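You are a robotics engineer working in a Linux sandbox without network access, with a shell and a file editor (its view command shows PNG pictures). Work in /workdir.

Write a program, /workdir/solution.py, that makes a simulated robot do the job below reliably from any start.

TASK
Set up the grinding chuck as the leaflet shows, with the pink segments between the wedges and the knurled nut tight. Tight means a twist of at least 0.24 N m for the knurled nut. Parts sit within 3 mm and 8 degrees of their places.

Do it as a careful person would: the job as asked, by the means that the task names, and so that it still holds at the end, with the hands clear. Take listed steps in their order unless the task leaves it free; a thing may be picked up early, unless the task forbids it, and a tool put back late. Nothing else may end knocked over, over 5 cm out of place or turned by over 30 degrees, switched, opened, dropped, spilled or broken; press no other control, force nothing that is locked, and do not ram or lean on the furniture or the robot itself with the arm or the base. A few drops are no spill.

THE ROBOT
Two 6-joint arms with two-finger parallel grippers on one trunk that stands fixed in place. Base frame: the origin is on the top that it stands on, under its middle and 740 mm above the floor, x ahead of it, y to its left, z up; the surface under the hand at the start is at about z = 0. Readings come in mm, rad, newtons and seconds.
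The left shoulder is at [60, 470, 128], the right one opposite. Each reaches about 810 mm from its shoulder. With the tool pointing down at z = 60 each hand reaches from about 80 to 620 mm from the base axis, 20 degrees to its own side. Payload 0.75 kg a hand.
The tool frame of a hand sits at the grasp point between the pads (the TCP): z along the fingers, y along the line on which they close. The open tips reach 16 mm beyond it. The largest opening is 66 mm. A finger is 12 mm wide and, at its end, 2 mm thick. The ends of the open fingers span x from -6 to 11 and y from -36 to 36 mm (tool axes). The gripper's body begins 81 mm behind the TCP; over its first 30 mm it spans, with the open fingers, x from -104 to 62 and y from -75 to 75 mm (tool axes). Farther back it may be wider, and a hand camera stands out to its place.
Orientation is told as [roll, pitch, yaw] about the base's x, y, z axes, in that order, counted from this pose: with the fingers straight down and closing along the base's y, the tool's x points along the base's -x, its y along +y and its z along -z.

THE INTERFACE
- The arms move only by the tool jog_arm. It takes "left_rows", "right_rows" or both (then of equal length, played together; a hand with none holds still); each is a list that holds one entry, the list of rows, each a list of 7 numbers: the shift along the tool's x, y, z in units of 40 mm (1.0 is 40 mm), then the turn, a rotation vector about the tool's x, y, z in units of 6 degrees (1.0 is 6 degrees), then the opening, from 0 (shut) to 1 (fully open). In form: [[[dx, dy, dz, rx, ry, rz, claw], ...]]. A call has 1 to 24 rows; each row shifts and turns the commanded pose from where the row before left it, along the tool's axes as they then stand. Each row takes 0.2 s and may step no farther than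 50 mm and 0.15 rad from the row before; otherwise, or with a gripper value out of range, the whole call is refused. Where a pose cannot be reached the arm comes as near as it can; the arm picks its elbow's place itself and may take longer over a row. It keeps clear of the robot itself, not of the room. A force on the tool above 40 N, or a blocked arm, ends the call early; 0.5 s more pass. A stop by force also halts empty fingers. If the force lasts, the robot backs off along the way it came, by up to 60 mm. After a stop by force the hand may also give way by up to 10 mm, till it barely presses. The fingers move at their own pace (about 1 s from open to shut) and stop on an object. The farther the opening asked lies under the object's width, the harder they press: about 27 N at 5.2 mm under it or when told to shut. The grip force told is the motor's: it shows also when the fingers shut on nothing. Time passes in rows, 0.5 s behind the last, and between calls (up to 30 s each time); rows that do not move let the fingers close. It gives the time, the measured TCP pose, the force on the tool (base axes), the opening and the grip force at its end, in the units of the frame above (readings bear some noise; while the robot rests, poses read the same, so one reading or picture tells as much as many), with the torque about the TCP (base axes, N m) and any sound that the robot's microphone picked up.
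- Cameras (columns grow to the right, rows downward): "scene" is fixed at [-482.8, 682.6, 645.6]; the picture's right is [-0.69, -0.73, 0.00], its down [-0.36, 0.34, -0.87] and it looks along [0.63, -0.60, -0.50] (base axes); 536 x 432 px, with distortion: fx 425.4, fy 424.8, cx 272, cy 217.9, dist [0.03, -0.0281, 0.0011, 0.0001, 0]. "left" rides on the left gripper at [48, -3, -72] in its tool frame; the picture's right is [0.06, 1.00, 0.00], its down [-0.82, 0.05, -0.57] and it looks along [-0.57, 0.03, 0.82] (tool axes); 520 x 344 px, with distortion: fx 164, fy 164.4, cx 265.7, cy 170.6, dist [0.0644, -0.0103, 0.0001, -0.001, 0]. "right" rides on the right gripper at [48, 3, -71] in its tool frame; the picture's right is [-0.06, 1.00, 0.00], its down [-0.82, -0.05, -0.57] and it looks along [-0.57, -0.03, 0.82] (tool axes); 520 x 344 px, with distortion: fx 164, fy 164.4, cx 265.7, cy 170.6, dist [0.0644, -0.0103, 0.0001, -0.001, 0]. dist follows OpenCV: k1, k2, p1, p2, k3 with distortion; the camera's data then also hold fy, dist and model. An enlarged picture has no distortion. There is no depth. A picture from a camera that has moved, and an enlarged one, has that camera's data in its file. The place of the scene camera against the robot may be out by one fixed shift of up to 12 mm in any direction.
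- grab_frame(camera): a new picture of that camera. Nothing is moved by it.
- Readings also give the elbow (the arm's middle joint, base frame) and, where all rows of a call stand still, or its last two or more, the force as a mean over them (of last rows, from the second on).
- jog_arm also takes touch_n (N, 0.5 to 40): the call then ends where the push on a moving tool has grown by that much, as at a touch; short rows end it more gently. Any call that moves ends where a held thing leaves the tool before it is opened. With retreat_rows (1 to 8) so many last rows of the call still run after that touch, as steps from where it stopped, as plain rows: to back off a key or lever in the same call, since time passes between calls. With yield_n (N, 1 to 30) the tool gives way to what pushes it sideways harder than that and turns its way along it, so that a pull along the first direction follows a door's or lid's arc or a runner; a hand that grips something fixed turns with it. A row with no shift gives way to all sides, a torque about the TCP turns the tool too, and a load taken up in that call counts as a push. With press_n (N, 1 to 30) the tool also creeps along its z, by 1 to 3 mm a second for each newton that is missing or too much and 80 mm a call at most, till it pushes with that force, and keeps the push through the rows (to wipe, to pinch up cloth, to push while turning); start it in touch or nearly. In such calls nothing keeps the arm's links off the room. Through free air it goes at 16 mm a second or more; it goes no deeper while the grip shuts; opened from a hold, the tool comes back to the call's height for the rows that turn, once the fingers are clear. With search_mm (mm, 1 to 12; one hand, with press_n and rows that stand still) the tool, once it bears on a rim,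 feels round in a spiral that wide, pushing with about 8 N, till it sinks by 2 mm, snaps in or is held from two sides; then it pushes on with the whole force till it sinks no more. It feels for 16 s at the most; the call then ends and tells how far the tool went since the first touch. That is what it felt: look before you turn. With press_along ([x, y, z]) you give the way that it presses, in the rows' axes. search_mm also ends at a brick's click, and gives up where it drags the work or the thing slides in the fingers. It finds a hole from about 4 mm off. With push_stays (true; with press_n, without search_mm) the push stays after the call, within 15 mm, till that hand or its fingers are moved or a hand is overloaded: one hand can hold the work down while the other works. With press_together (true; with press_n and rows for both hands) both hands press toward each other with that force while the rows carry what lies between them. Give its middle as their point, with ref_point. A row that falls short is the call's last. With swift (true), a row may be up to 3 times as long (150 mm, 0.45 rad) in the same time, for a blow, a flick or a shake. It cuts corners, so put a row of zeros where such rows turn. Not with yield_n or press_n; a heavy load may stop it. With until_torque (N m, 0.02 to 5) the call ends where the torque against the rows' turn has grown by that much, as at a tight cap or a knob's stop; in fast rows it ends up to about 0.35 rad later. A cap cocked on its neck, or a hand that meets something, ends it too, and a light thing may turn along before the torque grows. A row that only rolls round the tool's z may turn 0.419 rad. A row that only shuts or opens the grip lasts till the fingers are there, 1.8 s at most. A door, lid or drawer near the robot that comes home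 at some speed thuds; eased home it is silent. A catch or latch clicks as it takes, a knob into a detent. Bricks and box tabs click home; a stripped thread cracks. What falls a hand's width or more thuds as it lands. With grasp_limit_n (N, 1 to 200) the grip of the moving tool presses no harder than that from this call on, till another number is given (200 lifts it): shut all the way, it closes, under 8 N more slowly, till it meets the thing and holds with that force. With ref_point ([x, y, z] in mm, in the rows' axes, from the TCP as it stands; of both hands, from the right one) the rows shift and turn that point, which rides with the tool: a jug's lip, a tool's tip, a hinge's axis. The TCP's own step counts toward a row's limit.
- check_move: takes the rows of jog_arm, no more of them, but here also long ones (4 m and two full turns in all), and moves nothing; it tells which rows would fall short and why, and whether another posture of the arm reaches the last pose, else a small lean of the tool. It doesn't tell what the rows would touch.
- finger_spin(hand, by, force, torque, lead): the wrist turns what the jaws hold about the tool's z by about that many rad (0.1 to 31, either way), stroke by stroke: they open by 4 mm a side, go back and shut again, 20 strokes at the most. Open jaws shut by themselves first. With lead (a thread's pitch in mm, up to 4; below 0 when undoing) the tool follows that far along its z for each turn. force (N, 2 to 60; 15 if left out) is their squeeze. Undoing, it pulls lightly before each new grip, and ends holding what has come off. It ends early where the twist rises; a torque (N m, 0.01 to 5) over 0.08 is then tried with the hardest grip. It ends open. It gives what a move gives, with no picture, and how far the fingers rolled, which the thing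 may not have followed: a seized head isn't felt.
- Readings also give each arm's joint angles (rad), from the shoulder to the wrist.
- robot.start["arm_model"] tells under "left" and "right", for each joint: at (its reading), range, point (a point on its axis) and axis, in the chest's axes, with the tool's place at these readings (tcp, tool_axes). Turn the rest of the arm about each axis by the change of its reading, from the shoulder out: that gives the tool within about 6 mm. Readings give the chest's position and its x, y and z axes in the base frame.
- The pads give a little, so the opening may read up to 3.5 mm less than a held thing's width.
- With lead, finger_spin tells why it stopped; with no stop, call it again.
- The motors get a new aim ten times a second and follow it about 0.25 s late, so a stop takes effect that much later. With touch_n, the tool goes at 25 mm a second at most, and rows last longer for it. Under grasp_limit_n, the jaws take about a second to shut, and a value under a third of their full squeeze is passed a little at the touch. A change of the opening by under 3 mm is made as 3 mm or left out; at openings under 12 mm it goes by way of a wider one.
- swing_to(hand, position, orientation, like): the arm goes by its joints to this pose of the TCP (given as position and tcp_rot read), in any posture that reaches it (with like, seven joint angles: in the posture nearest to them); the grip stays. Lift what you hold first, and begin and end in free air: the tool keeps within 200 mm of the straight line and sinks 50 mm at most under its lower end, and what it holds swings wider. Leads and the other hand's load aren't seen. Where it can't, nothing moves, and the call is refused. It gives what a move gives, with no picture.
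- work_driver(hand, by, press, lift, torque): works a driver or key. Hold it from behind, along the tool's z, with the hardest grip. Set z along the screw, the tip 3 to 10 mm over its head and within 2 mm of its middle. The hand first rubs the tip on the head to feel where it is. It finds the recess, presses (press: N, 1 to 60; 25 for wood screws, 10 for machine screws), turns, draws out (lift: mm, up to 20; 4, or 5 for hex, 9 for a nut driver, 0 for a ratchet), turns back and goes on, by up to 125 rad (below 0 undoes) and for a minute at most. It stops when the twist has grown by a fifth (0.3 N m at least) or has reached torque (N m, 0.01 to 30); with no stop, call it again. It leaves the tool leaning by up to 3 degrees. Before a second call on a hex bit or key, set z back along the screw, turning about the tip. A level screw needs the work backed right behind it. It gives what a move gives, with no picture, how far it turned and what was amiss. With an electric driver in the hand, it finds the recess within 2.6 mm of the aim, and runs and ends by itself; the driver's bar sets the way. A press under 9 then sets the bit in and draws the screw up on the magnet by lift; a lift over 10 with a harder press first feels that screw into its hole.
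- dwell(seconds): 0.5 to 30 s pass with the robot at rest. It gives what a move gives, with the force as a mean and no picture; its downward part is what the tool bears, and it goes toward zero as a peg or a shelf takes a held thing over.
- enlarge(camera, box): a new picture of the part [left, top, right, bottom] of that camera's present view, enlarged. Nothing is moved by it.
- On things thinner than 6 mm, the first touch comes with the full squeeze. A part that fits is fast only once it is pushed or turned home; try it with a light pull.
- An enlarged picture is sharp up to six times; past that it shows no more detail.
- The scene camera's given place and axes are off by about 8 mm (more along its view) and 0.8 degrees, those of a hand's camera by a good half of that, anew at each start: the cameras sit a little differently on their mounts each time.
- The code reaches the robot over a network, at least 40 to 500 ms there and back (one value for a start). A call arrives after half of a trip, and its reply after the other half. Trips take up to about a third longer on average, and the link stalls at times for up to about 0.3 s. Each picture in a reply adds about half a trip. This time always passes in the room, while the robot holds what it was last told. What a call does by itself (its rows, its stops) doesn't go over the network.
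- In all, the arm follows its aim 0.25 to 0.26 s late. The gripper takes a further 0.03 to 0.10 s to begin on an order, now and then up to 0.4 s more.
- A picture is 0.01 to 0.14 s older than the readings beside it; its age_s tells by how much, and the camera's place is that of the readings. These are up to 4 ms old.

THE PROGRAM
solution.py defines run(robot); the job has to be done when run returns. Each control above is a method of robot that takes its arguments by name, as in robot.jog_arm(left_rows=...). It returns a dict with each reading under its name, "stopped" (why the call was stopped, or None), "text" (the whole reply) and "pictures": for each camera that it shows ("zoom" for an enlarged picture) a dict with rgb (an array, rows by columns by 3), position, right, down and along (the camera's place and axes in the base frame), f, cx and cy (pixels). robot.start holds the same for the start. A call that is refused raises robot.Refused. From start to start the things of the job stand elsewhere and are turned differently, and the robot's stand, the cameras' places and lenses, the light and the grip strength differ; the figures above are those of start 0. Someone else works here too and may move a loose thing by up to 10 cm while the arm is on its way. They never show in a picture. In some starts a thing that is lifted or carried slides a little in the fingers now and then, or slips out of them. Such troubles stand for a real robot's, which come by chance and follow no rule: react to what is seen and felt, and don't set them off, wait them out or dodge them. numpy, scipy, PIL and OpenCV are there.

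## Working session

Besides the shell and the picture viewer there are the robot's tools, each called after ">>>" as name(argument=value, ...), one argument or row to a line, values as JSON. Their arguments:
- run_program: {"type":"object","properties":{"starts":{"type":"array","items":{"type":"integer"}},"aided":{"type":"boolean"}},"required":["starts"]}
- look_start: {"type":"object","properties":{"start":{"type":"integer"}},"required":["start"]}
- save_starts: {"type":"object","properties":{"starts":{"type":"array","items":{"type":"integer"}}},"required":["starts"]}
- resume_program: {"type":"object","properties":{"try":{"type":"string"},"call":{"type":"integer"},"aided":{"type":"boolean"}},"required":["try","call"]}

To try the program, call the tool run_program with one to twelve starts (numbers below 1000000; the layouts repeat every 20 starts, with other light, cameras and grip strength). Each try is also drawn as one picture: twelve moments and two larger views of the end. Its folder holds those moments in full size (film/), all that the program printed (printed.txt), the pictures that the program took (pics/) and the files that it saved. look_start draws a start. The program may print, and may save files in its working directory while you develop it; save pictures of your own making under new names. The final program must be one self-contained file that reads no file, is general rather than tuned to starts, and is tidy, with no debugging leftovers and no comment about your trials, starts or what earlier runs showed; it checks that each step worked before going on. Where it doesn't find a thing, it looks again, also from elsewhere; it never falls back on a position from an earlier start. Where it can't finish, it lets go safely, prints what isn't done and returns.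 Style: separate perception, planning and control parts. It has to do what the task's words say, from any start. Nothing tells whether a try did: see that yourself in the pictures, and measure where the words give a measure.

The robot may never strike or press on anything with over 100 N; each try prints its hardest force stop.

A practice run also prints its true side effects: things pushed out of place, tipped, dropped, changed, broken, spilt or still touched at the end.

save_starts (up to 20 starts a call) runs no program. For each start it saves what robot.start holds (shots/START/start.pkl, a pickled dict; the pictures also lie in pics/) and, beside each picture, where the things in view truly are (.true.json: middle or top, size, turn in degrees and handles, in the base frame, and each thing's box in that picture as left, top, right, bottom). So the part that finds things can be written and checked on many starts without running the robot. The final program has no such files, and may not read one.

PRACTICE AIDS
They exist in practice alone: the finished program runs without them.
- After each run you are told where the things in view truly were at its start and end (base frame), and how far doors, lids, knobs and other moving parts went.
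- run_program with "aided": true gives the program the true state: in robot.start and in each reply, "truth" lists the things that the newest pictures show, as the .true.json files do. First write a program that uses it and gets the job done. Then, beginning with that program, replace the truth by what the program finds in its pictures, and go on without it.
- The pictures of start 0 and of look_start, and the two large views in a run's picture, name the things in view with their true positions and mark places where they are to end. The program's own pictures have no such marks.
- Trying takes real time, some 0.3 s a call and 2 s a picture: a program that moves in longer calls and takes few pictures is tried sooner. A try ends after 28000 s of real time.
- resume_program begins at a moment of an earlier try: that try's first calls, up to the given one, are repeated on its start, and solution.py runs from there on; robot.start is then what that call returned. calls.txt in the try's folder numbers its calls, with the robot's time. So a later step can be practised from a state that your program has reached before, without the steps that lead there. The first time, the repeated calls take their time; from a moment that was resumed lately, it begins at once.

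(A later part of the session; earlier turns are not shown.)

```bash
cd /workdir; python3 dev/lg.py 023_start152 674 737 | cut -c1-230
```

```text
674 jog r 3 [ 0.1  1.5 12.4] rz 0.02 q -2.838 M 0.03 [165.0, 0.0] t 920.9 [159.7   4.3  83.8] F [-0.8, -4.1, 2.3] gap 42.2 0.1 ('nut', [165.0, 0.0, 68.0], 170.0)   
675 jog r 2 [ 0.6 -1.5 -9.6] rz -0.0 q -2.838 M -0.02 [165.0, 0.0] t 922.0 [159.8   4.6  83.7] F [2.4, 8.0, 0.4] gap 42.2 0.0 ('nut', [165.0, 0.0, 68.0], 170.0)   
676 jog r 2 [0. 0. 0.] rz 0.0 q -2.838 M -0.02 [165.0, 0.0] t 923.2 [159.7   4.6  83.7] F [2.4, 10.8, 0.5] gap 31.4 24.1 ('nut', [165.0, 0.0, 68.0], 170.0)   
677 jog r 18 [ 0.4 -0.4 -0. ] rz 5.69 q 1.717 M -0.17 [165.0, 0.0] t 927.3 [154.6   5.   82.8] F [-1.4, 1.0, -0.9] gap 30.6 24.1 ('nut', [165.0, 0.0, 67.0], -66.0) stopped in row 15 (right hand): the torque grew by the amount aske
678 jog r 2 [0. 0. 0.] rz 0.0 q 1.703 M 0.0 [165.0, 0.0] t 928.6 [155.9   4.   82.4] F [-1.9, -4.0, -2.0] gap 42.6 0.0 ('nut', [165.0, 0.0, 67.0], -66.0)   
679 jog r 14 [-0.2  0.4  0. ] rz -4.55 q -2.841 M 0.02 [165.0, 0.0] t 932.1 [157.1   3.5  82. ] F [-1.5, -2.4, -1.0] gap 42.6 0.1 ('nut', [165.0, 0.0, 67.0], -66.0)   
681 jog r 3 [ 5.9  3.8 -5.7] rz -0.01 q -2.869 M -0.06 [165.0, 0.0] t 933.7 [162.    6.3  87.8] F [-4.0, -11.9, -4.9] gap 42.6 0.0 ('nut', [165.0, 0.0, 67.0], -66.0)   
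682 jog r 3 [-4.1 -1.3  4.2] rz 0.01 q -2.862 M 0.03 [165.0, 0.0] t 935.0 [160.9   5.8  86.3] F [1.4, 6.7, 2.6] gap 42.6 0.1 ('nut', [165.0, 0.0, 67.0], -66.0)   
683 jog r 3 [-0.6 -0.2  0.8] rz 0.0 q -2.855 M -0.01 [165.0, 0.0] t 936.3 [160.7   5.6  86.1] F [1.5, 4.7, 3.5] gap 42.6 0.0 ('nut', [165.0, 0.0, 67.0], -66.0)   
684 jog r 3 [-0.1  1.   0.7] rz 0.01 q -2.854 M 0.05 [165.0, 0.0] t 937.6 [160.9   4.1  84. ] F [-0.9, -0.1, -1.2] gap 42.6 0.1 ('nut', [165.0, 0.0, 67.0], -66.0)   
685 jog r 3 [-0.6 -1.3  0.4] rz -0.0 q -2.854 M 0.06 [165.0, 0.0] t 938.9 [161.2   4.5  83.8] F [3.0, 5.6, 2.8] gap 42.6 0.0 ('nut', [165.0, 0.0, 67.0], -66.0)   
686 jog r 3 [-1.7 -0.   0.3] rz 0.0 q -2.854 M 0.08 [165.0, 0.0] t 940.2 [160.8   3.6  83.4] F [2.2, 5.4, 3.4] gap 42.6 0.0 ('nut', [165.0, 0.0, 67.0], -66.0)   
687 jog r 3 [ 1.1 -0.8  0.2] rz 0.0 q -2.854 M 0.04 [165.0, 0.0] t 941.4 [160.7   3.4  83.4] F [-2.9, -12.0, -1.9] gap 42.6 0.2 ('nut', [165.0, 0.0, 67.0], -66.0)   
688 jog r 3 [-0.1 -0.4  0.2] rz 0.0 q -2.848 M 0.08 [165.0, 0.0] t 942.7 [160.7   3.9  83.5] F [2.1, 7.4, 3.2] gap 42.6 0.0 ('nut', [165.0, 0.0, 67.0], -66.0)   
689 jog r 2 [  3.2   1.3 -12.7] rz -0.01 q -2.855 M -0.11 [165.0, 0.0] t 943.8 [160.8   3.4  83.8] F [-1.3, -0.2, -7.7] gap 42.6 0.1 ('nut', [165.0, 0.0, 67.0], -66.0)   
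690 jog r 1 [ 0. -0. -0.] rz 0.08 q -2.779 M -0.01 [165.0, 0.0] t 944.7 [161.1   3.4  83.8] F [1.3, 5.3, -4.6] gap 42.6 0.0 ('nut', [165.0, 0.0, 67.0], -66.0)   
691 jog r 1 [ 0. -0. -0.] rz 0.08 q -2.698 M 0.04 [165.0, 0.0] t 945.6 [161.4   4.   84.4] F [0.8, 2.0, -4.6] gap 42.6 0.1 ('nut', [165.0, 0.0, 67.0], -66.0)   
692 jog r 1 [ 0. -0. -0.] rz 0.08 q -2.618 M 0.02 [165.0, 0.0] t 946.5 [161.5   5.   86.4] F [-1.8, -6.1, -6.2] gap 42.6 0.0 ('nut', [165.0, 0.0, 67.0], -66.0)   
693 jog r 1 [ 0. -0. -0.] rz 0.08 q -2.541 M 0.04 [165.0, 0.0] t 947.3 [161.6   5.2  86.7] F [1.3, 5.7, -3.0] gap 42.6 0.1 ('nut', [165.0, 0.0, 67.0], -66.0)   
694 jog r 2 [0. 0. 0.] rz 0.0 q -2.536 M 0.08 [165.0, 0.0] t 948.6 [161.2   5.5  86.6] F [4.9, 18.2, 1.7] gap 31.0 24.7 ('nut', [165.0, 0.0, 67.0], -66.0)   
695 jog r 1 [ 0. -0. -0.] rz 0.08 q -2.478 M 0.31 [165.0, 0.0] t 949.5 [161.4   5.6  86.6] F [4.3, 14.4, 0.4] gap 31.2 24.1 ('nut', [165.0, 0.0, 67.0], -66.0)   
696 jog r 1 [ 0. -0. -0.] rz 0.08 q -2.395 M 0.29 [165.0, 0.0] t 950.4 [162.6   5.7  86.7] F [2.0, 7.0, -0.2] gap 30.6 23.9 ('nut', [165.0, 0.0, 67.0], -66.0)   
697 jog r 1 [ 0. -0. -0.] rz 0.08 q -2.323 M 0.31 [165.0, 0.0] t 951.3 [163.2   5.8  86.6] F [2.9, 7.1, 0.7] gap 30.7 23.2 ('nut', [165.0, 0.0, 67.0], -67.0)   
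698 jog r 1 [ 0. -0. -0.] rz 0.08 q -2.236 M 0.14 [165.0, 0.0] t 952.2 [164.7   6.   86.9] F [6.0, 16.7, -0.8] gap 30.1 23.8 ('nut', [165.0, 0.0, 67.0], -67.0)   
699 jog r 2 [0. 0. 0.] rz 0.0 q -2.215 M 0.05 [165.0, 0.0] t 953.4 [162.9   4.7  87.2] F [1.9, 3.4, -3.3] gap 42.1 0.1 ('nut', [165.0, 0.0, 67.0], -67.0)   
700 jog r 2 [-0.   0.1  0. ] rz -0.63 q -2.843 M -0.01 [165.0, 0.0] t 954.6 [162.4   4.4  87.2] F [1.0, 6.1, -2.2] gap 42.1 0.0 ('nut', [165.0, 0.0, 67.0], -67.0)   
702 jog r 3 [-3.9 -1.6 12.6] rz 0.01 q -2.847 M 0.1 [165.0, 0.0] t 956.2 [159.5   5.   86.9] F [-2.1, -10.3, -0.4] gap 42.1 0.1 ('nut', [165.0, 0.0, 67.0], -67.0)   
703 jog r 3 [0.4 2.  0.7] rz 0.0 q -2.843 M 0.11 [165.0, 0.0] t 957.5 [159.5   4.1  85.3] F [1.2, 6.3, 4.4] gap 42.1 0.1 ('nut', [165.0, 0.0, 67.0], -67.0)   
704 jog r 3 [-0.1  0.2  0.5] rz 0.0 q -2.843 M 0.08 [165.0, 0.0] t 958.8 [159.3   3.6  84.5] F [1.5, 6.2, 4.8] gap 42.1 0.0 ('nut', [165.0, 0.0, 67.0], -67.0)   
705 jog r 3 [ 2.1 -1.1 -3.4] rz -0.0 q -2.843 M -0.05 [165.0, 0.0] t 960.1 [159.6   3.5  85. ] F [-2.5, -11.7, -2.4] gap 42.1 0.0 ('nut', [165.0, 0.0, 67.0], -67.0)   
706 jog r 3 [-0.6 -0.3  2.3] rz 0.0 q -2.843 M 0.09 [165.0, 0.0] t 961.4 [158.9   4.6  85.2] F [-2.1, -7.0, 0.1] gap 42.1 0.0 ('nut', [165.0, 0.0, 67.0], -67.0)   
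707 jog r 3 [-2.8  2.4  2.3] rz -0.01 q -2.843 M -0.06 [165.0, 0.0] t 962.7 [160.2   2.2  83.8] F [0.3, 5.0, 2.5] gap 42.1 0.0 ('nut', [165.0, 0.0, 67.0], -67.0)   
708 jog r 3 [ 3.3 -4.1 -3.3] rz 0.01 q -2.843 M 0.05 [165.0, 0.0] t 964.0 [160.8   4.8  86.3] F [-3.1, -16.5, -1.7] gap 42.1 0.2 ('nut', [165.0, 0.0, 67.0], -67.0)   
709 jog r 3 [-3.1  0.7  4.1] rz 0.0 q -2.843 M 0.05 [165.0, 0.0] t 965.2 [159.6   4.5  85.4] F [1.2, 0.8, 2.8] gap 42.1 0.1 ('nut', [165.0, 0.0, 67.0], -67.0)   
710 jog r 2 [  3.3   0.1 -14.7] rz -0.01 q -2.843 M 0.02 [165.0, 0.0] t 966.3 [158.7   4.2  85. ] F [0.6, 4.2, -4.2] gap 42.1 0.1 ('nut', [165.0, 0.0, 67.0], -67.0)   
711 jog r 1 [ 0. -0. -0.] rz 0.08 q -2.777 M 0.04 [165.0, 0.0] t 967.2 [158.8   4.2  85.2] F [1.1, 3.7, -4.4] gap 42.1 0.1 ('nut', [165.0, 0.0, 67.0], -67.0)   
712 jog r 1 [ 0. -0. -0.] rz 0.08 q -2.697 M 0.06 [165.0, 0.0] t 968.1 [158.8   4.3  85.5] F [1.8, 5.2, -3.6] gap 42.1 0.1 ('nut', [165.0, 0.0, 67.0], -67.0)   
713 jog r 1 [ 0. -0. -0.] rz 0.08 q -2.615 M 0.06 [165.0, 0.0] t 969.0 [159.1   4.2  86. ] F [1.8, 7.8, -1.6] gap 42.1 0.0 ('nut', [165.0, 0.0, 67.0], -67.0)   
714 jog r 1 [ 0. -0. -0.] rz 0.08 q -2.532 M 0.05 [165.0, 0.0] t 969.9 [159.3   4.7  86.1] F [2.7, 15.1, 0.4] gap 42.1 0.2 ('nut', [165.0, 0.0, 67.0], -67.0)   
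715 jog r 2 [0. 0. 0.] rz 0.0 q -2.525 M 0.02 [165.0, 0.0] t 971.4 [159.9   4.3  86. ] F [3.0, 8.6, 0.2] gap 31.0 24.1 ('nut', [165.0, 0.0, 67.0], -67.0)   
716 jog r 1 [ 0. -0. -0.] rz 0.08 q -2.47 M 0.28 [165.0, 0.0] t 972.3 [160.8   4.6  86.1] F [4.9, 16.5, 0.2] gap 31.4 23.7 ('nut', [165.0, 0.0, 67.0], -67.0)   
717 jog r 1 [ 0. -0. -0.] rz 0.08 q -2.4 M 0.37 [165.0, 0.0] t 973.2 [161.1   4.6  86.1] F [0.3, -4.8, -4.1] gap 31.0 24.0 ('nut', [165.0, 0.0, 67.0], -70.0)   
718 jog r 1 [ 0. -0. -0.] rz 0.08 q -2.307 M 0.3 [165.0, 0.0] t 974.0 [162.    5.2  86.2] F [2.7, 3.1, -2.1] gap 30.7 23.8 ('nut', [165.0, 0.0, 67.0], -71.0)   
719 jog r 1 [ 0. -0. -0.] rz 0.08 q -2.234 M 0.27 [165.0, 0.0] t 974.9 [163.3   5.3  86.5] F [2.4, 0.9, 0.2] gap 30.9 23.6 ('nut', [165.0, 0.0, 67.0], -71.0)   
720 jog r 2 [0. 0. 0.] rz 0.0 q -2.211 M 0.03 [165.0, 0.0] t 976.2 [161.5   4.2  87.4] F [-1.1, -7.5, -5.6] gap 41.8 0.0 ('nut', [165.0, 0.0, 67.0], -71.0)   
721 jog r 2 [-0.   0.1  0. ] rz -0.64 q -2.831 M -0.02 [165.0, 0.0] t 977.3 [160.3   4.6  87.7] F [-0.2, 0.5, -3.4] gap 41.8 0.0 ('nut', [165.0, 0.0, 67.0], -71.0)   
723 jog r 3 [-3.5  0.2 15.4] rz 0.01 q -2.824 M -0.03 [165.0, 0.0] t 978.9 [158.2   4.5  82.9] F [-1.2, -10.7, 0.3] gap 41.8 0.0 ('nut', [165.0, 0.0, 67.0], -71.0)   
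724 jog r 3 [  2.    2.1 -10.4] rz -0.01 q -2.834 M -0.09 [165.0, 0.0] t 980.2 [159.3   4.1  83.2] F [2.2, 11.4, -1.3] gap 41.8 0.0 ('nut', [165.0, 0.0, 67.0], -71.0)   
725 jog r 2 [ 0.8 -1.8 -2.7] rz -0.0 q -2.834 M -0.03 [165.0, 0.0] t 981.4 [159.3   4.   83.3] F [2.6, 12.5, 0.8] gap 41.8 0.0 ('nut', [165.0, 0.0, 67.0], -71.0)   
726 jog r 1 [ 0. -0. -0.] rz 0.08 q -2.759 M 0.02 [165.0, 0.0] t 982.3 [160.    4.7  83.1] F [4.5, 9.4, -1.6] gap 41.8 0.1 ('nut', [165.0, 0.0, 67.0], -71.0)   
727 jog r 1 [ 0. -0. -0.] rz 0.08 q -2.688 M 0.03 [165.0, 0.0] t 983.1 [159.2   4.6  83.1] F [-0.3, 1.6, -3.8] gap 41.8 0.0 ('nut', [165.0, 0.0, 67.0], -71.0)   
728 jog r 1 [ 0. -0. -0.] rz 0.08 q -2.608 M 0.07 [165.0, 0.0] t 984.0 [159.4   4.1  83.2] F [1.1, 9.4, 0.2] gap 41.8 0.1 ('nut', [165.0, 0.0, 67.0], -71.0)   
729 jog r 1 [ 0. -0. -0.] rz 0.08 q -2.527 M 0.06 [165.0, 0.0] t 984.9 [159.4   4.3  83.4] F [0.8, 7.8, -1.6] gap 41.8 0.1 ('nut', [165.0, 0.0, 67.0], -71.0)   
730 jog r 2 [0. 0. 0.] rz 0.0 q -2.52 M -0.03 [165.0, 0.0] t 986.2 [159.4   3.8  83.8] F [-1.4, -8.8, -2.8] gap 31.0 23.8 ('nut', [165.0, 0.0, 67.0], -71.0)   
731 jog r 1 [ 0. -0. -0.] rz 0.08 q -2.464 M 0.31 [165.0, 0.0] t 987.1 [159.8   4.1  83.9] F [2.3, 9.1, 0.3] gap 31.2 23.9 ('nut', [165.0, 0.0, 67.0], -72.0)   
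732 jog r 1 [ 0. -0. -0.] rz 0.08 q -2.389 M 0.37 [165.0, 0.0] t 988.0 [160.8   4.5  83.8] F [3.1, 6.1, -0.4] gap 31.2 23.9 ('nut', [165.0, 0.0, 67.0], -72.0)   
733 jog r 1 [ 0. -0. -0.] rz 0.08 q -2.3 M 0.35 [165.0, 0.0] t 988.9 [161.3   4.7  83.9] F [1.9, -0.6, -4.0] gap 31.0 23.7 ('nut', [165.0, 0.0, 67.0], -74.0)   
734 jog r 1 [ 0. -0. -0.] rz 0.08 q -2.218 M 0.27 [165.0, 0.0] t 989.8 [162.4   5.1  83.8] F [5.1, 10.2, -0.2] gap 30.9 23.4 ('nut', [165.0, 0.0, 67.0], -75.0)   
735 jog r 2 [0. 0. 0.] rz 0.0 q -2.197 M 0.02 [165.0, 0.0] t 991.0 [160.3   3.8  84. ] F [0.6, 2.3, -2.8] gap 41.8 0.1 ('nut', [165.0, 0.0, 67.0], -75.0)   
736 jog r 7 [ -0.3  -3.8 -58.2] rz -0.01 q -2.196 M 0.02 [165.0, 0.0] t 993.1 [158.1   3.8 134.6] F [0.7, -0.1, -8.2] gap 41.8 0.1 ('nut', [165.0, 0.0, 67.0], -75.0)   
737 jog r 24 [ -8.2 -23.3 -29.8] rz 2.21 q 0.026 M 0.07 [165.0, 0.0] t 998.6 [163.   31.5 176.1] F [2.5, 11.1, 4.9] gap 41.8 0.0 ('nut', [165.0, 0.0, 67.0], -75.0)   
```

```bash
cd /workdir; python3 dev/lg.py 023_start145 672 721 | cut -c1-230
```

```text
672 jog r 3 [1.  2.2 9. ] rz 0.01 q -2.84 M -0.01 [165.0, 0.0] t 885.4 [165.   -3.8  81.7] F [-5.1, -16.9, -2.1] gap 42.1 0.2 ('nut', [165.0, 0.0, 68.0], -88.0)   
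673 jog r 2 [-0.9 -1.8 -7.3] rz -0.01 q -2.84 M -0.03 [165.0, 0.0] t 886.5 [165.1  -3.9  81.5] F [1.8, 9.7, 1.1] gap 42.1 0.0 ('nut', [165.0, 0.0, 68.0], -88.0)   
674 jog r 2 [0. 0. 0.] rz 0.0 q -2.84 M -0.01 [165.0, 0.0] t 887.8 [165.7  -4.2  81.4] F [2.2, 10.6, 0.5] gap 31.1 23.0 ('nut', [165.0, 0.0, 68.0], -87.0)   
675 jog r 18 [ 0.2 -0.7 -0. ] rz 5.69 q 1.244 M -0.26 [165.0, 0.0] t 891.3 [158.2  -4.6  80.7] F [-4.6, -0.6, 3.7] gap 30.0 22.6 ('nut', [165.0, 0.0, 67.0], 40.0) stopped in row 15 (right hand): the torque grew by the amount asked
676 jog r 2 [0. 0. 0.] rz 0.0 q 1.237 M -0.02 [165.0, 0.0] t 893.0 [158.1  -4.9  80.8] F [-0.5, -4.1, -1.6] gap 41.6 0.0 ('nut', [165.0, 0.0, 67.0], 40.0)   
677 jog r 8 [  1.4   5.5 -66.7] rz -0.02 q 1.206 M 0.02 [165.0, 0.0] t 895.3 [164.4  -3.5 134.2] F [4.3, 8.2, -3.3] gap 41.6 0.1 ('nut', [165.0, 0.0, 67.0], 40.0)   
678 swi r 1 [0 0 0] rz 0.0 q 1.206 M -0.01 [165.0, 0.0] t 896.2 [164.4  -3.4 132. ] F [-0.5, -0.3, 4.0] gap 41.6 0.0 ('nut', [165.0, 0.0, 67.0], 40.0)   
679 jog r 17 [-21.9  21.4 -52. ] rz -1.23 q -0.012 M -0.01 [165.0, 0.0] t 900.3 [172.7  23.7 175.1] F [-2.0, -8.5, -2.4] gap 41.6 0.0 ('nut', [165.0, 0.0, 67.0], 40.0)   
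681 jog r 10 [29.9 -1.3 65.9] rz 0.01 q -0.014 M -0.05 [165.0, 0.0] t 904.1 [165.1  -5.9 117.4] F [1.4, 2.5, 7.3] gap 41.6 0.0 ('nut', [165.0, 0.0, 67.0], 40.0)   
682 jog r 2 [0. 0. 0.] rz 0.0 q -0.014 M -0.01 [165.0, 0.0] t 905.2 [165.  -6. 117.] F [-0.2, 1.6, 5.9] gap 41.6 0.0 ('nut', [165.0, 0.0, 67.0], 40.0)   
683 jog r 9 [-0.   0.4  0. ] rz -2.84 q -2.841 M 0.05 [165.0, 0.0] t 907.6 [165.   -5.7 113.8] F [-1.2, -0.6, 2.0] gap 41.6 0.1 ('nut', [165.0, 0.0, 67.0], 40.0)   
685 jog r 3 [ 1.1  0.  16.2] rz 0.01 q -2.845 M 0.07 [165.0, 0.0] t 909.2 [165.2  -4.  101.4] F [0.6, 2.6, 5.3] gap 41.6 0.0 ('nut', [165.0, 0.0, 67.0], 40.0)   
687 jog r 4 [ 0.7  1.4 17.1] rz 0.0 q -2.845 M 0.03 [165.0, 0.0] t 910.9 [166.5  -3.6  85.3] F [0.7, 3.6, 6.1] gap 41.6 0.1 ('nut', [165.0, 0.0, 67.0], 40.0)   
688 jog r 2 [0. 0. 0.] rz 0.0 q -2.845 M 0.02 [165.0, 0.0] t 911.9 [166.5  -3.7  84.8] F [-0.8, 2.5, 6.3] gap 41.6 0.0 ('nut', [165.0, 0.0, 67.0], 40.0)   
689 jog r 1 [-0.  0.  0.] rz -0.0 q -2.845 M -0.04 [165.0, 0.0] t 912.8 [166.5  -4.   83.2] F [-1.8, -3.6, 3.3] gap 41.6 0.1 ('nut', [165.0, 0.0, 67.0], 40.0)   
691 jog r 4 [  0.3  -3.4 -15. ] rz 0.01 q -2.845 M 0.08 [165.0, 0.0] t 914.6 [166.1  -4.3  80.7] F [6.4, 19.4, 0.6] gap 41.6 0.0 ('nut', [165.0, 0.0, 67.0], 40.0)   
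692 jog r 2 [0.7 1.4 7.8] rz -0.0 q -2.845 M 0.03 [165.0, 0.0] t 915.7 [166.   -4.3  80.7] F [2.0, 8.2, 2.4] gap 41.6 0.1 ('nut', [165.0, 0.0, 67.0], 40.0)   
693 jog r 2 [0. 0. 0.] rz 0.0 q -2.845 M 0.03 [165.0, 0.0] t 917.0 [165.6  -4.   80.6] F [2.9, 9.9, 1.7] gap 31.3 23.2 ('nut', [165.0, 0.0, 67.0], 40.0)   
694 jog r 18 [ 0.2 -0.7 -0. ] rz 5.69 q -2.766 M -0.27 [165.0, 0.0] t 918.0 [165.6  -4.1  80.6] F [0.6, 5.9, 3.1] gap 31.6 23.3 ('nut', [165.0, 0.0, 67.0], 40.0) stopped in row 2 (right hand): the torque grew by the amount asked; 
695 jog r 2 [0. 0. 0.] rz 0.0 q -2.773 M -0.04 [165.0, 0.0] t 920.1 [165.6  -4.1  80.7] F [0.4, -3.8, -1.5] gap 42.4 0.1 ('nut', [165.0, 0.0, 67.0], 40.0)   
696 jog r 1 [-0.  0.  0.] rz -0.07 q -2.859 M -0.04 [165.0, 0.0] t 921.1 [165.9  -4.1  80.6] F [0.7, 3.1, 1.8] gap 42.4 0.0 ('nut', [165.0, 0.0, 67.0], 40.0)   
698 jog r 2 [  2.8  -2.  -13. ] rz -0.02 q -2.88 M -0.03 [165.0, 0.0] t 922.4 [166.   -2.6  82. ] F [1.8, 6.9, -4.0] gap 42.4 0.1 ('nut', [165.0, 0.0, 67.0], 40.0)   
699 jog r 1 [ 0. -0. -0.] rz 0.08 q -2.808 M 0.02 [165.0, 0.0] t 923.3 [166.   -2.4  82.3] F [3.0, 8.7, -1.9] gap 42.4 0.0 ('nut', [165.0, 0.0, 67.0], 40.0)   
700 jog r 1 [ 0. -0. -0.] rz 0.08 q -2.73 M 0.04 [165.0, 0.0] t 924.1 [165.8  -2.3  82.4] F [0.3, 1.7, -6.2] gap 42.4 0.0 ('nut', [165.0, 0.0, 67.0], 40.0)   
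701 jog r 1 [ 0. -0. -0.] rz 0.08 q -2.651 M 0.08 [165.0, 0.0] t 925.0 [165.7  -2.1  82.7] F [1.7, 6.4, -5.9] gap 42.4 0.0 ('nut', [165.0, 0.0, 67.0], 40.0)   
702 jog r 1 [ 0. -0. -0.] rz 0.08 q -2.576 M 0.03 [165.0, 0.0] t 925.9 [165.7  -2.2  83. ] F [2.0, 7.1, -6.0] gap 42.4 0.1 ('nut', [165.0, 0.0, 67.0], 40.0)   
703 jog r 2 [0. 0. 0.] rz 0.0 q -2.564 M 0.04 [165.0, 0.0] t 927.3 [166.9  -2.8  83.4] F [3.2, 12.0, 0.5] gap 31.1 23.3 ('nut', [165.0, 0.0, 67.0], 40.0)   
704 jog r 1 [ 0. -0. -0.] rz 0.08 q -2.503 M 0.29 [165.0, 0.0] t 928.2 [167.1  -2.9  83.4] F [4.5, 6.4, -0.5] gap 31.1 22.7 ('nut', [165.0, 0.0, 67.0], 40.0)   
705 jog r 1 [ 0. -0. -0.] rz 0.08 q -2.423 M 0.27 [165.0, 0.0] t 929.1 [167.3  -3.   83.5] F [3.5, 6.2, 0.3] gap 31.1 23.0 ('nut', [165.0, 0.0, 67.0], 40.0)   
706 jog r 1 [ 0. -0. -0.] rz 0.08 q -2.347 M 0.38 [165.0, 0.0] t 930.0 [167.6  -2.7  83.6] F [5.3, 17.0, 0.4] gap 31.3 22.8 ('nut', [165.0, 0.0, 67.0], 40.0)   
707 jog r 1 [ 0. -0. -0.] rz 0.08 q -2.264 M 0.24 [165.0, 0.0] t 930.8 [167.9  -2.8  83.7] F [3.1, 1.3, -2.4] gap 31.1 22.6 ('nut', [165.0, 0.0, 67.0], 40.0)   
708 jog r 1 [ 0. -0. -0.] rz 0.08 q -2.187 M 0.26 [165.0, 0.0] t 931.7 [169.   -2.8  83.6] F [6.5, 14.7, 0.4] gap 30.8 22.6 ('nut', [165.0, 0.0, 67.0], 40.0)   
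709 jog r 1 [ 0. -0. -0.] rz 0.08 q -2.1 M 0.17 [165.0, 0.0] t 932.6 [170.3  -2.9  83.9] F [2.8, 0.9, -1.2] gap 30.5 22.8 ('nut', [165.0, 0.0, 67.0], 39.0)   
710 jog r 2 [0. 0. 0.] rz 0.0 q -2.084 M 0.06 [165.0, 0.0] t 933.8 [165.9  -2.2  84.1] F [2.2, 6.6, -3.8] gap 42.4 0.1 ('nut', [165.0, 0.0, 67.0], 39.0)   
711 jog r 3 [-0.   0.1  0. ] rz -0.77 q -2.838 M -0.06 [165.0, 0.0] t 935.1 [165.3  -1.8  84.5] F [2.4, 9.5, -3.2] gap 42.4 0.1 ('nut', [165.0, 0.0, 67.0], 39.0)   
713 jog r 3 [0.3 0.6 6.5] rz -0.01 q -2.868 M -0.07 [165.0, 0.0] t 936.7 [164.3  -1.7  85. ] F [-3.4, -11.4, -4.2] gap 42.4 0.0 ('nut', [165.0, 0.0, 67.0], 39.0)   
714 jog r 3 [-2.3  2.3  3. ] rz 0.01 q -2.862 M 0.02 [165.0, 0.0] t 938.0 [165.6  -4.2  85.1] F [-1.3, -6.7, -1.1] gap 42.4 0.0 ('nut', [165.0, 0.0, 67.0], 39.0)   
715 jog r 3 [-0.1 -0.3  2.6] rz 0.01 q -2.859 M 0.03 [165.0, 0.0] t 939.3 [166.9  -3.   84.5] F [1.3, 6.5, 4.1] gap 42.4 0.1 ('nut', [165.0, 0.0, 67.0], 39.0)   
716 jog r 3 [ 0.8 -3.4 -3. ] rz -0.0 q -2.855 M 0.02 [165.0, 0.0] t 940.5 [165.7  -2.3  86.3] F [-1.8, -9.5, -1.1] gap 42.4 0.1 ('nut', [165.0, 0.0, 67.0], 39.0)   
717 jog r 3 [-2.4  2.4  4.6] rz 0.01 q -2.845 M 0.03 [165.0, 0.0] t 941.8 [165.6  -2.3  86.2] F [0.9, 0.1, 3.0] gap 42.4 0.0 ('nut', [165.0, 0.0, 67.0], 39.0)   
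718 jog r 3 [-0.2  1.2  1. ] rz -0.0 q -2.845 M -0.03 [165.0, 0.0] t 943.1 [165.   -3.4  84.2] F [0.1, 5.1, 5.3] gap 42.4 0.0 ('nut', [165.0, 0.0, 67.0], 39.0)   
719 jog r 3 [ 2.7 -0.4 -3. ] rz 0.01 q -2.841 M -0.03 [165.0, 0.0] t 944.4 [165.5  -1.6  87.2] F [-3.4, -14.0, 0.0] gap 42.4 0.0 ('nut', [165.0, 0.0, 67.0], 39.0)   
720 jog r 3 [-2.1  1.   4.3] rz -0.0 q -2.845 M -0.02 [165.0, 0.0] t 945.6 [166.8  -2.3  84.1] F [-1.6, -7.4, 0.1] gap 42.4 0.0 ('nut', [165.0, 0.0, 67.0], 39.0)   
721 jog r 2 [0. 0. 0.] rz 0.0 q -2.845 M -0.01 [165.0, 0.0] t 946.7 [166.9  -2.3  84. ] F [-1.6, -7.8, 1.4] gap 42.4 0.2 ('nut', [165.0, 0.0, 67.0], 39.0)   
```

```bash
cd /workdir; cat dev/rp.py; cat dev/rec.py; python3 - <<'E'
import pickle,glob,numpy as np
log,_=pickle.load(open('runs/023_start152/log.pkl','rb'))
print(log[677][2]['text'])
for d in sorted(glob.glob('runs/02[0-3]*/log.pkl')):
    log,_=pickle.load(open(d,'rb'))
    g={s:[r[s+'_grasp_force'] for n,k,r in log if isinstance(r,dict) and s+'_grasp_force' in r and r[s+'_grasp_force']>10] for s in('left','right')}
    print(d,{s:round(float(np.median(v)),1) for s,v in g.items() if v})
E
```

```text
"""Replay a run with the current sol; returns the lookout at the end of the log or at a call."""
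import rec, sol, sys
def replay(d,upto=None):
    r=rec.Replay(f'/workdir/runs/{d}/log.pkl'); box={}
    if upto: r.log=r.log[:upto+1]
    old=sol.Lookout.__init__
    def init(s,*a): old(s,*a); box['L']=s
    sol.Lookout.__init__=init
    try: sol.run(r)
    except (rec.Diverged,Exception) as e: print('ended',repr(e),r.i)
    sol.Lookout.__init__=old
    return box['L'],r
if __name__=='__main__':
    L,r=replay(sys.argv[1],int(sys.argv[2]) if len(sys.argv)>2 else None); rec.dump(L,f'/workdir/runs/{sys.argv[1]}/state_end.pkl')
"""Recording proxy and replay for development."""
import pickle, cv2, numpy as np, time
def pack(r):
    r=dict(r)
    if r.get('pictures'): r['pictures']={k:dict(p,rgb=cv2.imencode('.webp',p['rgb'],[cv2.IMWRITE_WEBP_QUALITY,101])[1] if LOSSLESS=='webp' else cv2.imencode('.png',p['rgb'],[cv2.IMWRITE_PNG_COMPRESSION,1])[1]) for k,p in r['pictures'].items()}
    return r
LOSSLESS='png'
def unpack(r):
    r=dict(r)
    if r.get('pictures'): r['pictures']={k:dict(p,rgb=cv2.imdecode(p['rgb'],cv2.IMREAD_COLOR)) for k,p in r['pictures'].items()}
    return r
class Recorder:
    def __init__(s,robot):
        s._r=robot; s.start=robot.start; s.Refused=robot.Refused; s.log=[('start',{},pack(robot.start))]; s.notes=[]; s.truth=robot.start.get('truth'); s.now=0
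    def note(s,kind,**d): s.notes.append(dict(d,kind=kind,call=len(s.log)-1))
    def __getattr__(s,name):
        f=getattr(s._r,name)
        def call(**k):
            try: r=f(**k)
            except s.Refused as e: s.log.append((name,k,str(e))); raise
            s.log.append((name,k,pack(r))); s.truth=r.get('truth',s.truth); s.now=r.get('time_s',s.now); s.reply=r; return r
        return call
    def save(s): pickle.dump((s.log,s.notes),open('log.pkl','wb'))
class Diverged(BaseException): pass
class Replay:
    class Refused(Exception): pass
    def __init__(s,path,strict=True):
        s.log,s.old=pickle.load(open(path,'rb')); s.start=unpack(s.log[0][2]); s.i=0; s.notes=[]; s.strict=strict; s.now=0; s.truth=None
    def note(s,kind,**d): s.notes.append(dict(d,kind=kind,call=s.i))
    def __getattr__(s,name):
        def call(**k):
            s.i+=1
            if s.i>=len(s.log) or s.log[s.i][0]!=name: raise Diverged(f'call {s.i}: {name}')
            r=s.log[s.i][2]
            if isinstance(r,str): raise s.Refused(r)
            s.now=r.get('time_s',s.now); s.reply=r; s.truth=r.get('truth',s.truth)
            return unpack(r)
        return call
def _shared():
    import sol
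    d={f'k{i}':k for i,k in enumerate(sol.KINDS)}
    for i,k in enumerate(sol.KINDS):
        d[f's{i}']=k.solid
    return d
def dump(obj,path):
    S={id(v):k for k,v in _shared().items()}
    class P(pickle.Pickler):
        def persistent_id(s,o): return 'robot' if isinstance(o,(Recorder,Replay)) else S.get(id(o))
    with open(path,'wb') as f: P(f).dump(obj)
def undump(path,robot):
    S=dict(_shared(),robot=robot)
    class U(pickle.Unpickler):
        def persistent_load(s,k): return S[k]
    return U(open(path,'rb')).load()
def slim():
    import sol
    sol.Picture.__getstate__=lambda s:dict(rgb=cv2.imencode('.png',s.rgb)[1],f=s.f[0],fy=s.f[1],cx=s.centre[0]+.5,cy=s.centre[1]+.5)
    sol.Picture.__setstate__=lambda s,d:s.__init__(dict(d,rgb=cv2.imdecode(d['rgb'],1))) if 'cx' in d else s.__dict__.update(d)
slim()
time_s: 927.3
left_position: [202.0, 375.9, 252.1]
left_tcp_rot: [0.014, 0.005, -1.551]
left_contact_force: [1.3, 0.0, -0.2]
left_moment: [0.0, 0.01, 0.02]
left_finger_gap: 39.4
left_grasp_force: 0.0
left_joint angles: [0.6, -0.627, 0.0, 2.044, -0.014, 1.717, -0.953]
left_elbow: [-44.9, 542.1, 406.1]
right_position: [154.6, 5.0, 82.8]
right_tcp_rot: [0.021, 0.057, -0.384]
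right_contact_force: [-1.4, 1.0, -0.9]
right_moment: [0.34, -0.06, -0.17]
right_finger_gap: 30.6
right_grasp_force: 24.1
right_joint angles: [1.351, 0.478, 0.0, 1.381, 0.058, 1.255, 1.717]
right_elbow: [101.0, -284.0, 367.1]
right joints allow a turn about the tool's z of: [1.222, -4.712]
chest position: [0.1, -0.1, 128.0]
chest axes: [[1.0, 0.0, 0.0], [0.0, 1.0, 0.0], [0.0, 0.0, 1.0]]
stopped in row 15 (right hand): the torque grew by the amount asked; the commanded pose is now the measured one
runs/020_start60/log.pkl {'left': 26.0, 'right': 26.1}
runs/020_start61/log.pkl {'left': 20.1, 'right': 20.1}
runs/020_start64/log.pkl {'left': 33.0, 'right': 33.0}
runs/020_start68/log.pkl {'left': 28.0, 'right': 28.0}
runs/020_start83/log.pkl {'left': 27.0, 'right': 27.0}
runs/020_start86/log.pkl {'right': 32.9}
runs/020_start94/log.pkl {'left': 24.1, 'right': 23.9}
runs/020_start97/log.pkl {'left': 33.0, 'right': 32.9}
runs/021_start103/log.pkl {'left': 32.9, 'right': 33.0}
runs/021_start106/log.pkl {'left': 33.0, 'right': 33.0}
runs/021_start114/log.pkl {'left': 32.9, 'right': 33.0}
runs/023_start140/log.pkl {'left': 32.9, 'right': 33.0}
runs/023_start142/log.pkl {'left': 30.0, 'right': 30.0}
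runs/023_start144/log.pkl {'left': 33.0, 'right': 33.0}
runs/023_start145/log.pkl {'left': 23.0, 'right': 22.9}
runs/023_start147/log.pkl {'left': 33.0, 'right': 33.0}
runs/023_start148/log.pkl {'left': 27.9, 'right': 28.1}
runs/023_start149/log.pkl {'left': 33.0, 'right': 33.0}
runs/023_start150/log.pkl {'left': 26.0, 'right': 26.0}
runs/023_start151/log.pkl {'left': 33.0, 'right': 33.0}
runs/023_start152/log.pkl {'left': 24.0, 'right': 23.9}
```

```bash
cd /workdir; grep -H "tighten" runs/020*/trace.txt runs/021*/trace.txt| cut -c1-150; tail -25 runs/020_start61/trace.txt | cut -c1-200
```

```text
runs/020_start60/trace.txt:914  tighten 0.365
runs/021_start103/trace.txt:643 == tighten t 791
runs/021_start103/trace.txt:706  tighten 0.408 -2.25 0.3 33.1
runs/021_start106/trace.txt:649 == tighten t 975
runs/021_start106/trace.txt:710  tighten 0.401 -2.23 0.3 32.7
runs/021_start114/trace.txt:625 == tighten t 731
runs/021_start114/trace.txt:684  tighten 0.381 -2.34 0.4 32.9
624  held 0.81 [-0.3 -0.1  1.1 -0.1  0.1 -0.1] 22.8
627  held 0.81 [-0.3 -0.2  1.  -0.1  0.3 -0.1] 22.8
627  aim [ 0.8  0.4 24.9  0.2  0.3 -0. ] chuck 0.52 [-0.2 -0.  -0.8 -0.1  0.3 -0. ]
634  held 0.8 [-0.3 -0.2  1.  -0.1  0.3 -0.1] 22.8
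634  aim [ 0.  -0.1 24.9  0.2 -0.1 -0. ] chuck 0.54 [-0.3 -0.1 -1.  -0.   0.3 -0. ]
639  lower 0.6 [-0.7, -2.0, 8.1]
641  held 0.7 [-0.2 -0.   1.   0.   0.2 -0.1] 22.8
641  aim [-0.2 -0.2  0.1  0.2  0.1  0.1] chuck 0.51 [-0.3  0.1 -0.6  0.   0.4 -0. ]
646  released 0.81 [-0.7 -0.4  0.9  0.4  0.2 -0.2]
646 == knurled nut right seat 0 tilt 0 0 width 32 from [ 299.2 -278.5    8.8] up 1.0 t 934
650  part 0.83 [ 0.1  0.4 -2.1 -0.3  0.1 -1.7]
653  part 0.76 [-0.   0.4 -0.7 -0.1  0.2 -0.2]
659  held 0.84 [-0.2  0.4 -0.4 -0.2  0.1  0.1] 31.2
662  held 0.83 [-0.2  0.3 -0.2 -0.3  0.2  0.3] 31.2
662  aim [-2.2 -0.7 14.8 -0.5 -0.4  0.3] chuck 0.49 [-0.   0.1 -0.5  0.1  0.4 -0.2]
668  held 0.84 [-0.2  0.3 -0.2 -0.3  0.2  0.2] 31.2
668  aim [ 0.1 -0.4 15.3 -0.1  0.1 -0.3] chuck 0.49 [-0.4  0.  -0.6  0.1  0.4 -0.2]
670  lower 0.7 [0.0, -4.6, 10.4]
672  held 0.85 [-0.2  1.8 -0.3  0.1 -0.3  0.4] 31.2
672  aim [-0.6 -0.1  8.2 -0.1 -0.4 -0. ] chuck 0.47 [-0.4 -0.1 -0.9  0.1  0.4 -0.2]
674  STOP stopped in row 1 (right hand): the held thing left the tool; the commanded  [-0.2, -1.1, -1.3] [173.8   3.9  84.6]
676 TROUBLE in see_held : the knurled nut is not between the fingers as it should be score 0.33
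676  recover 0.0 True
679  search ['knurled nut']
770 end t 1196 cpu 85
```

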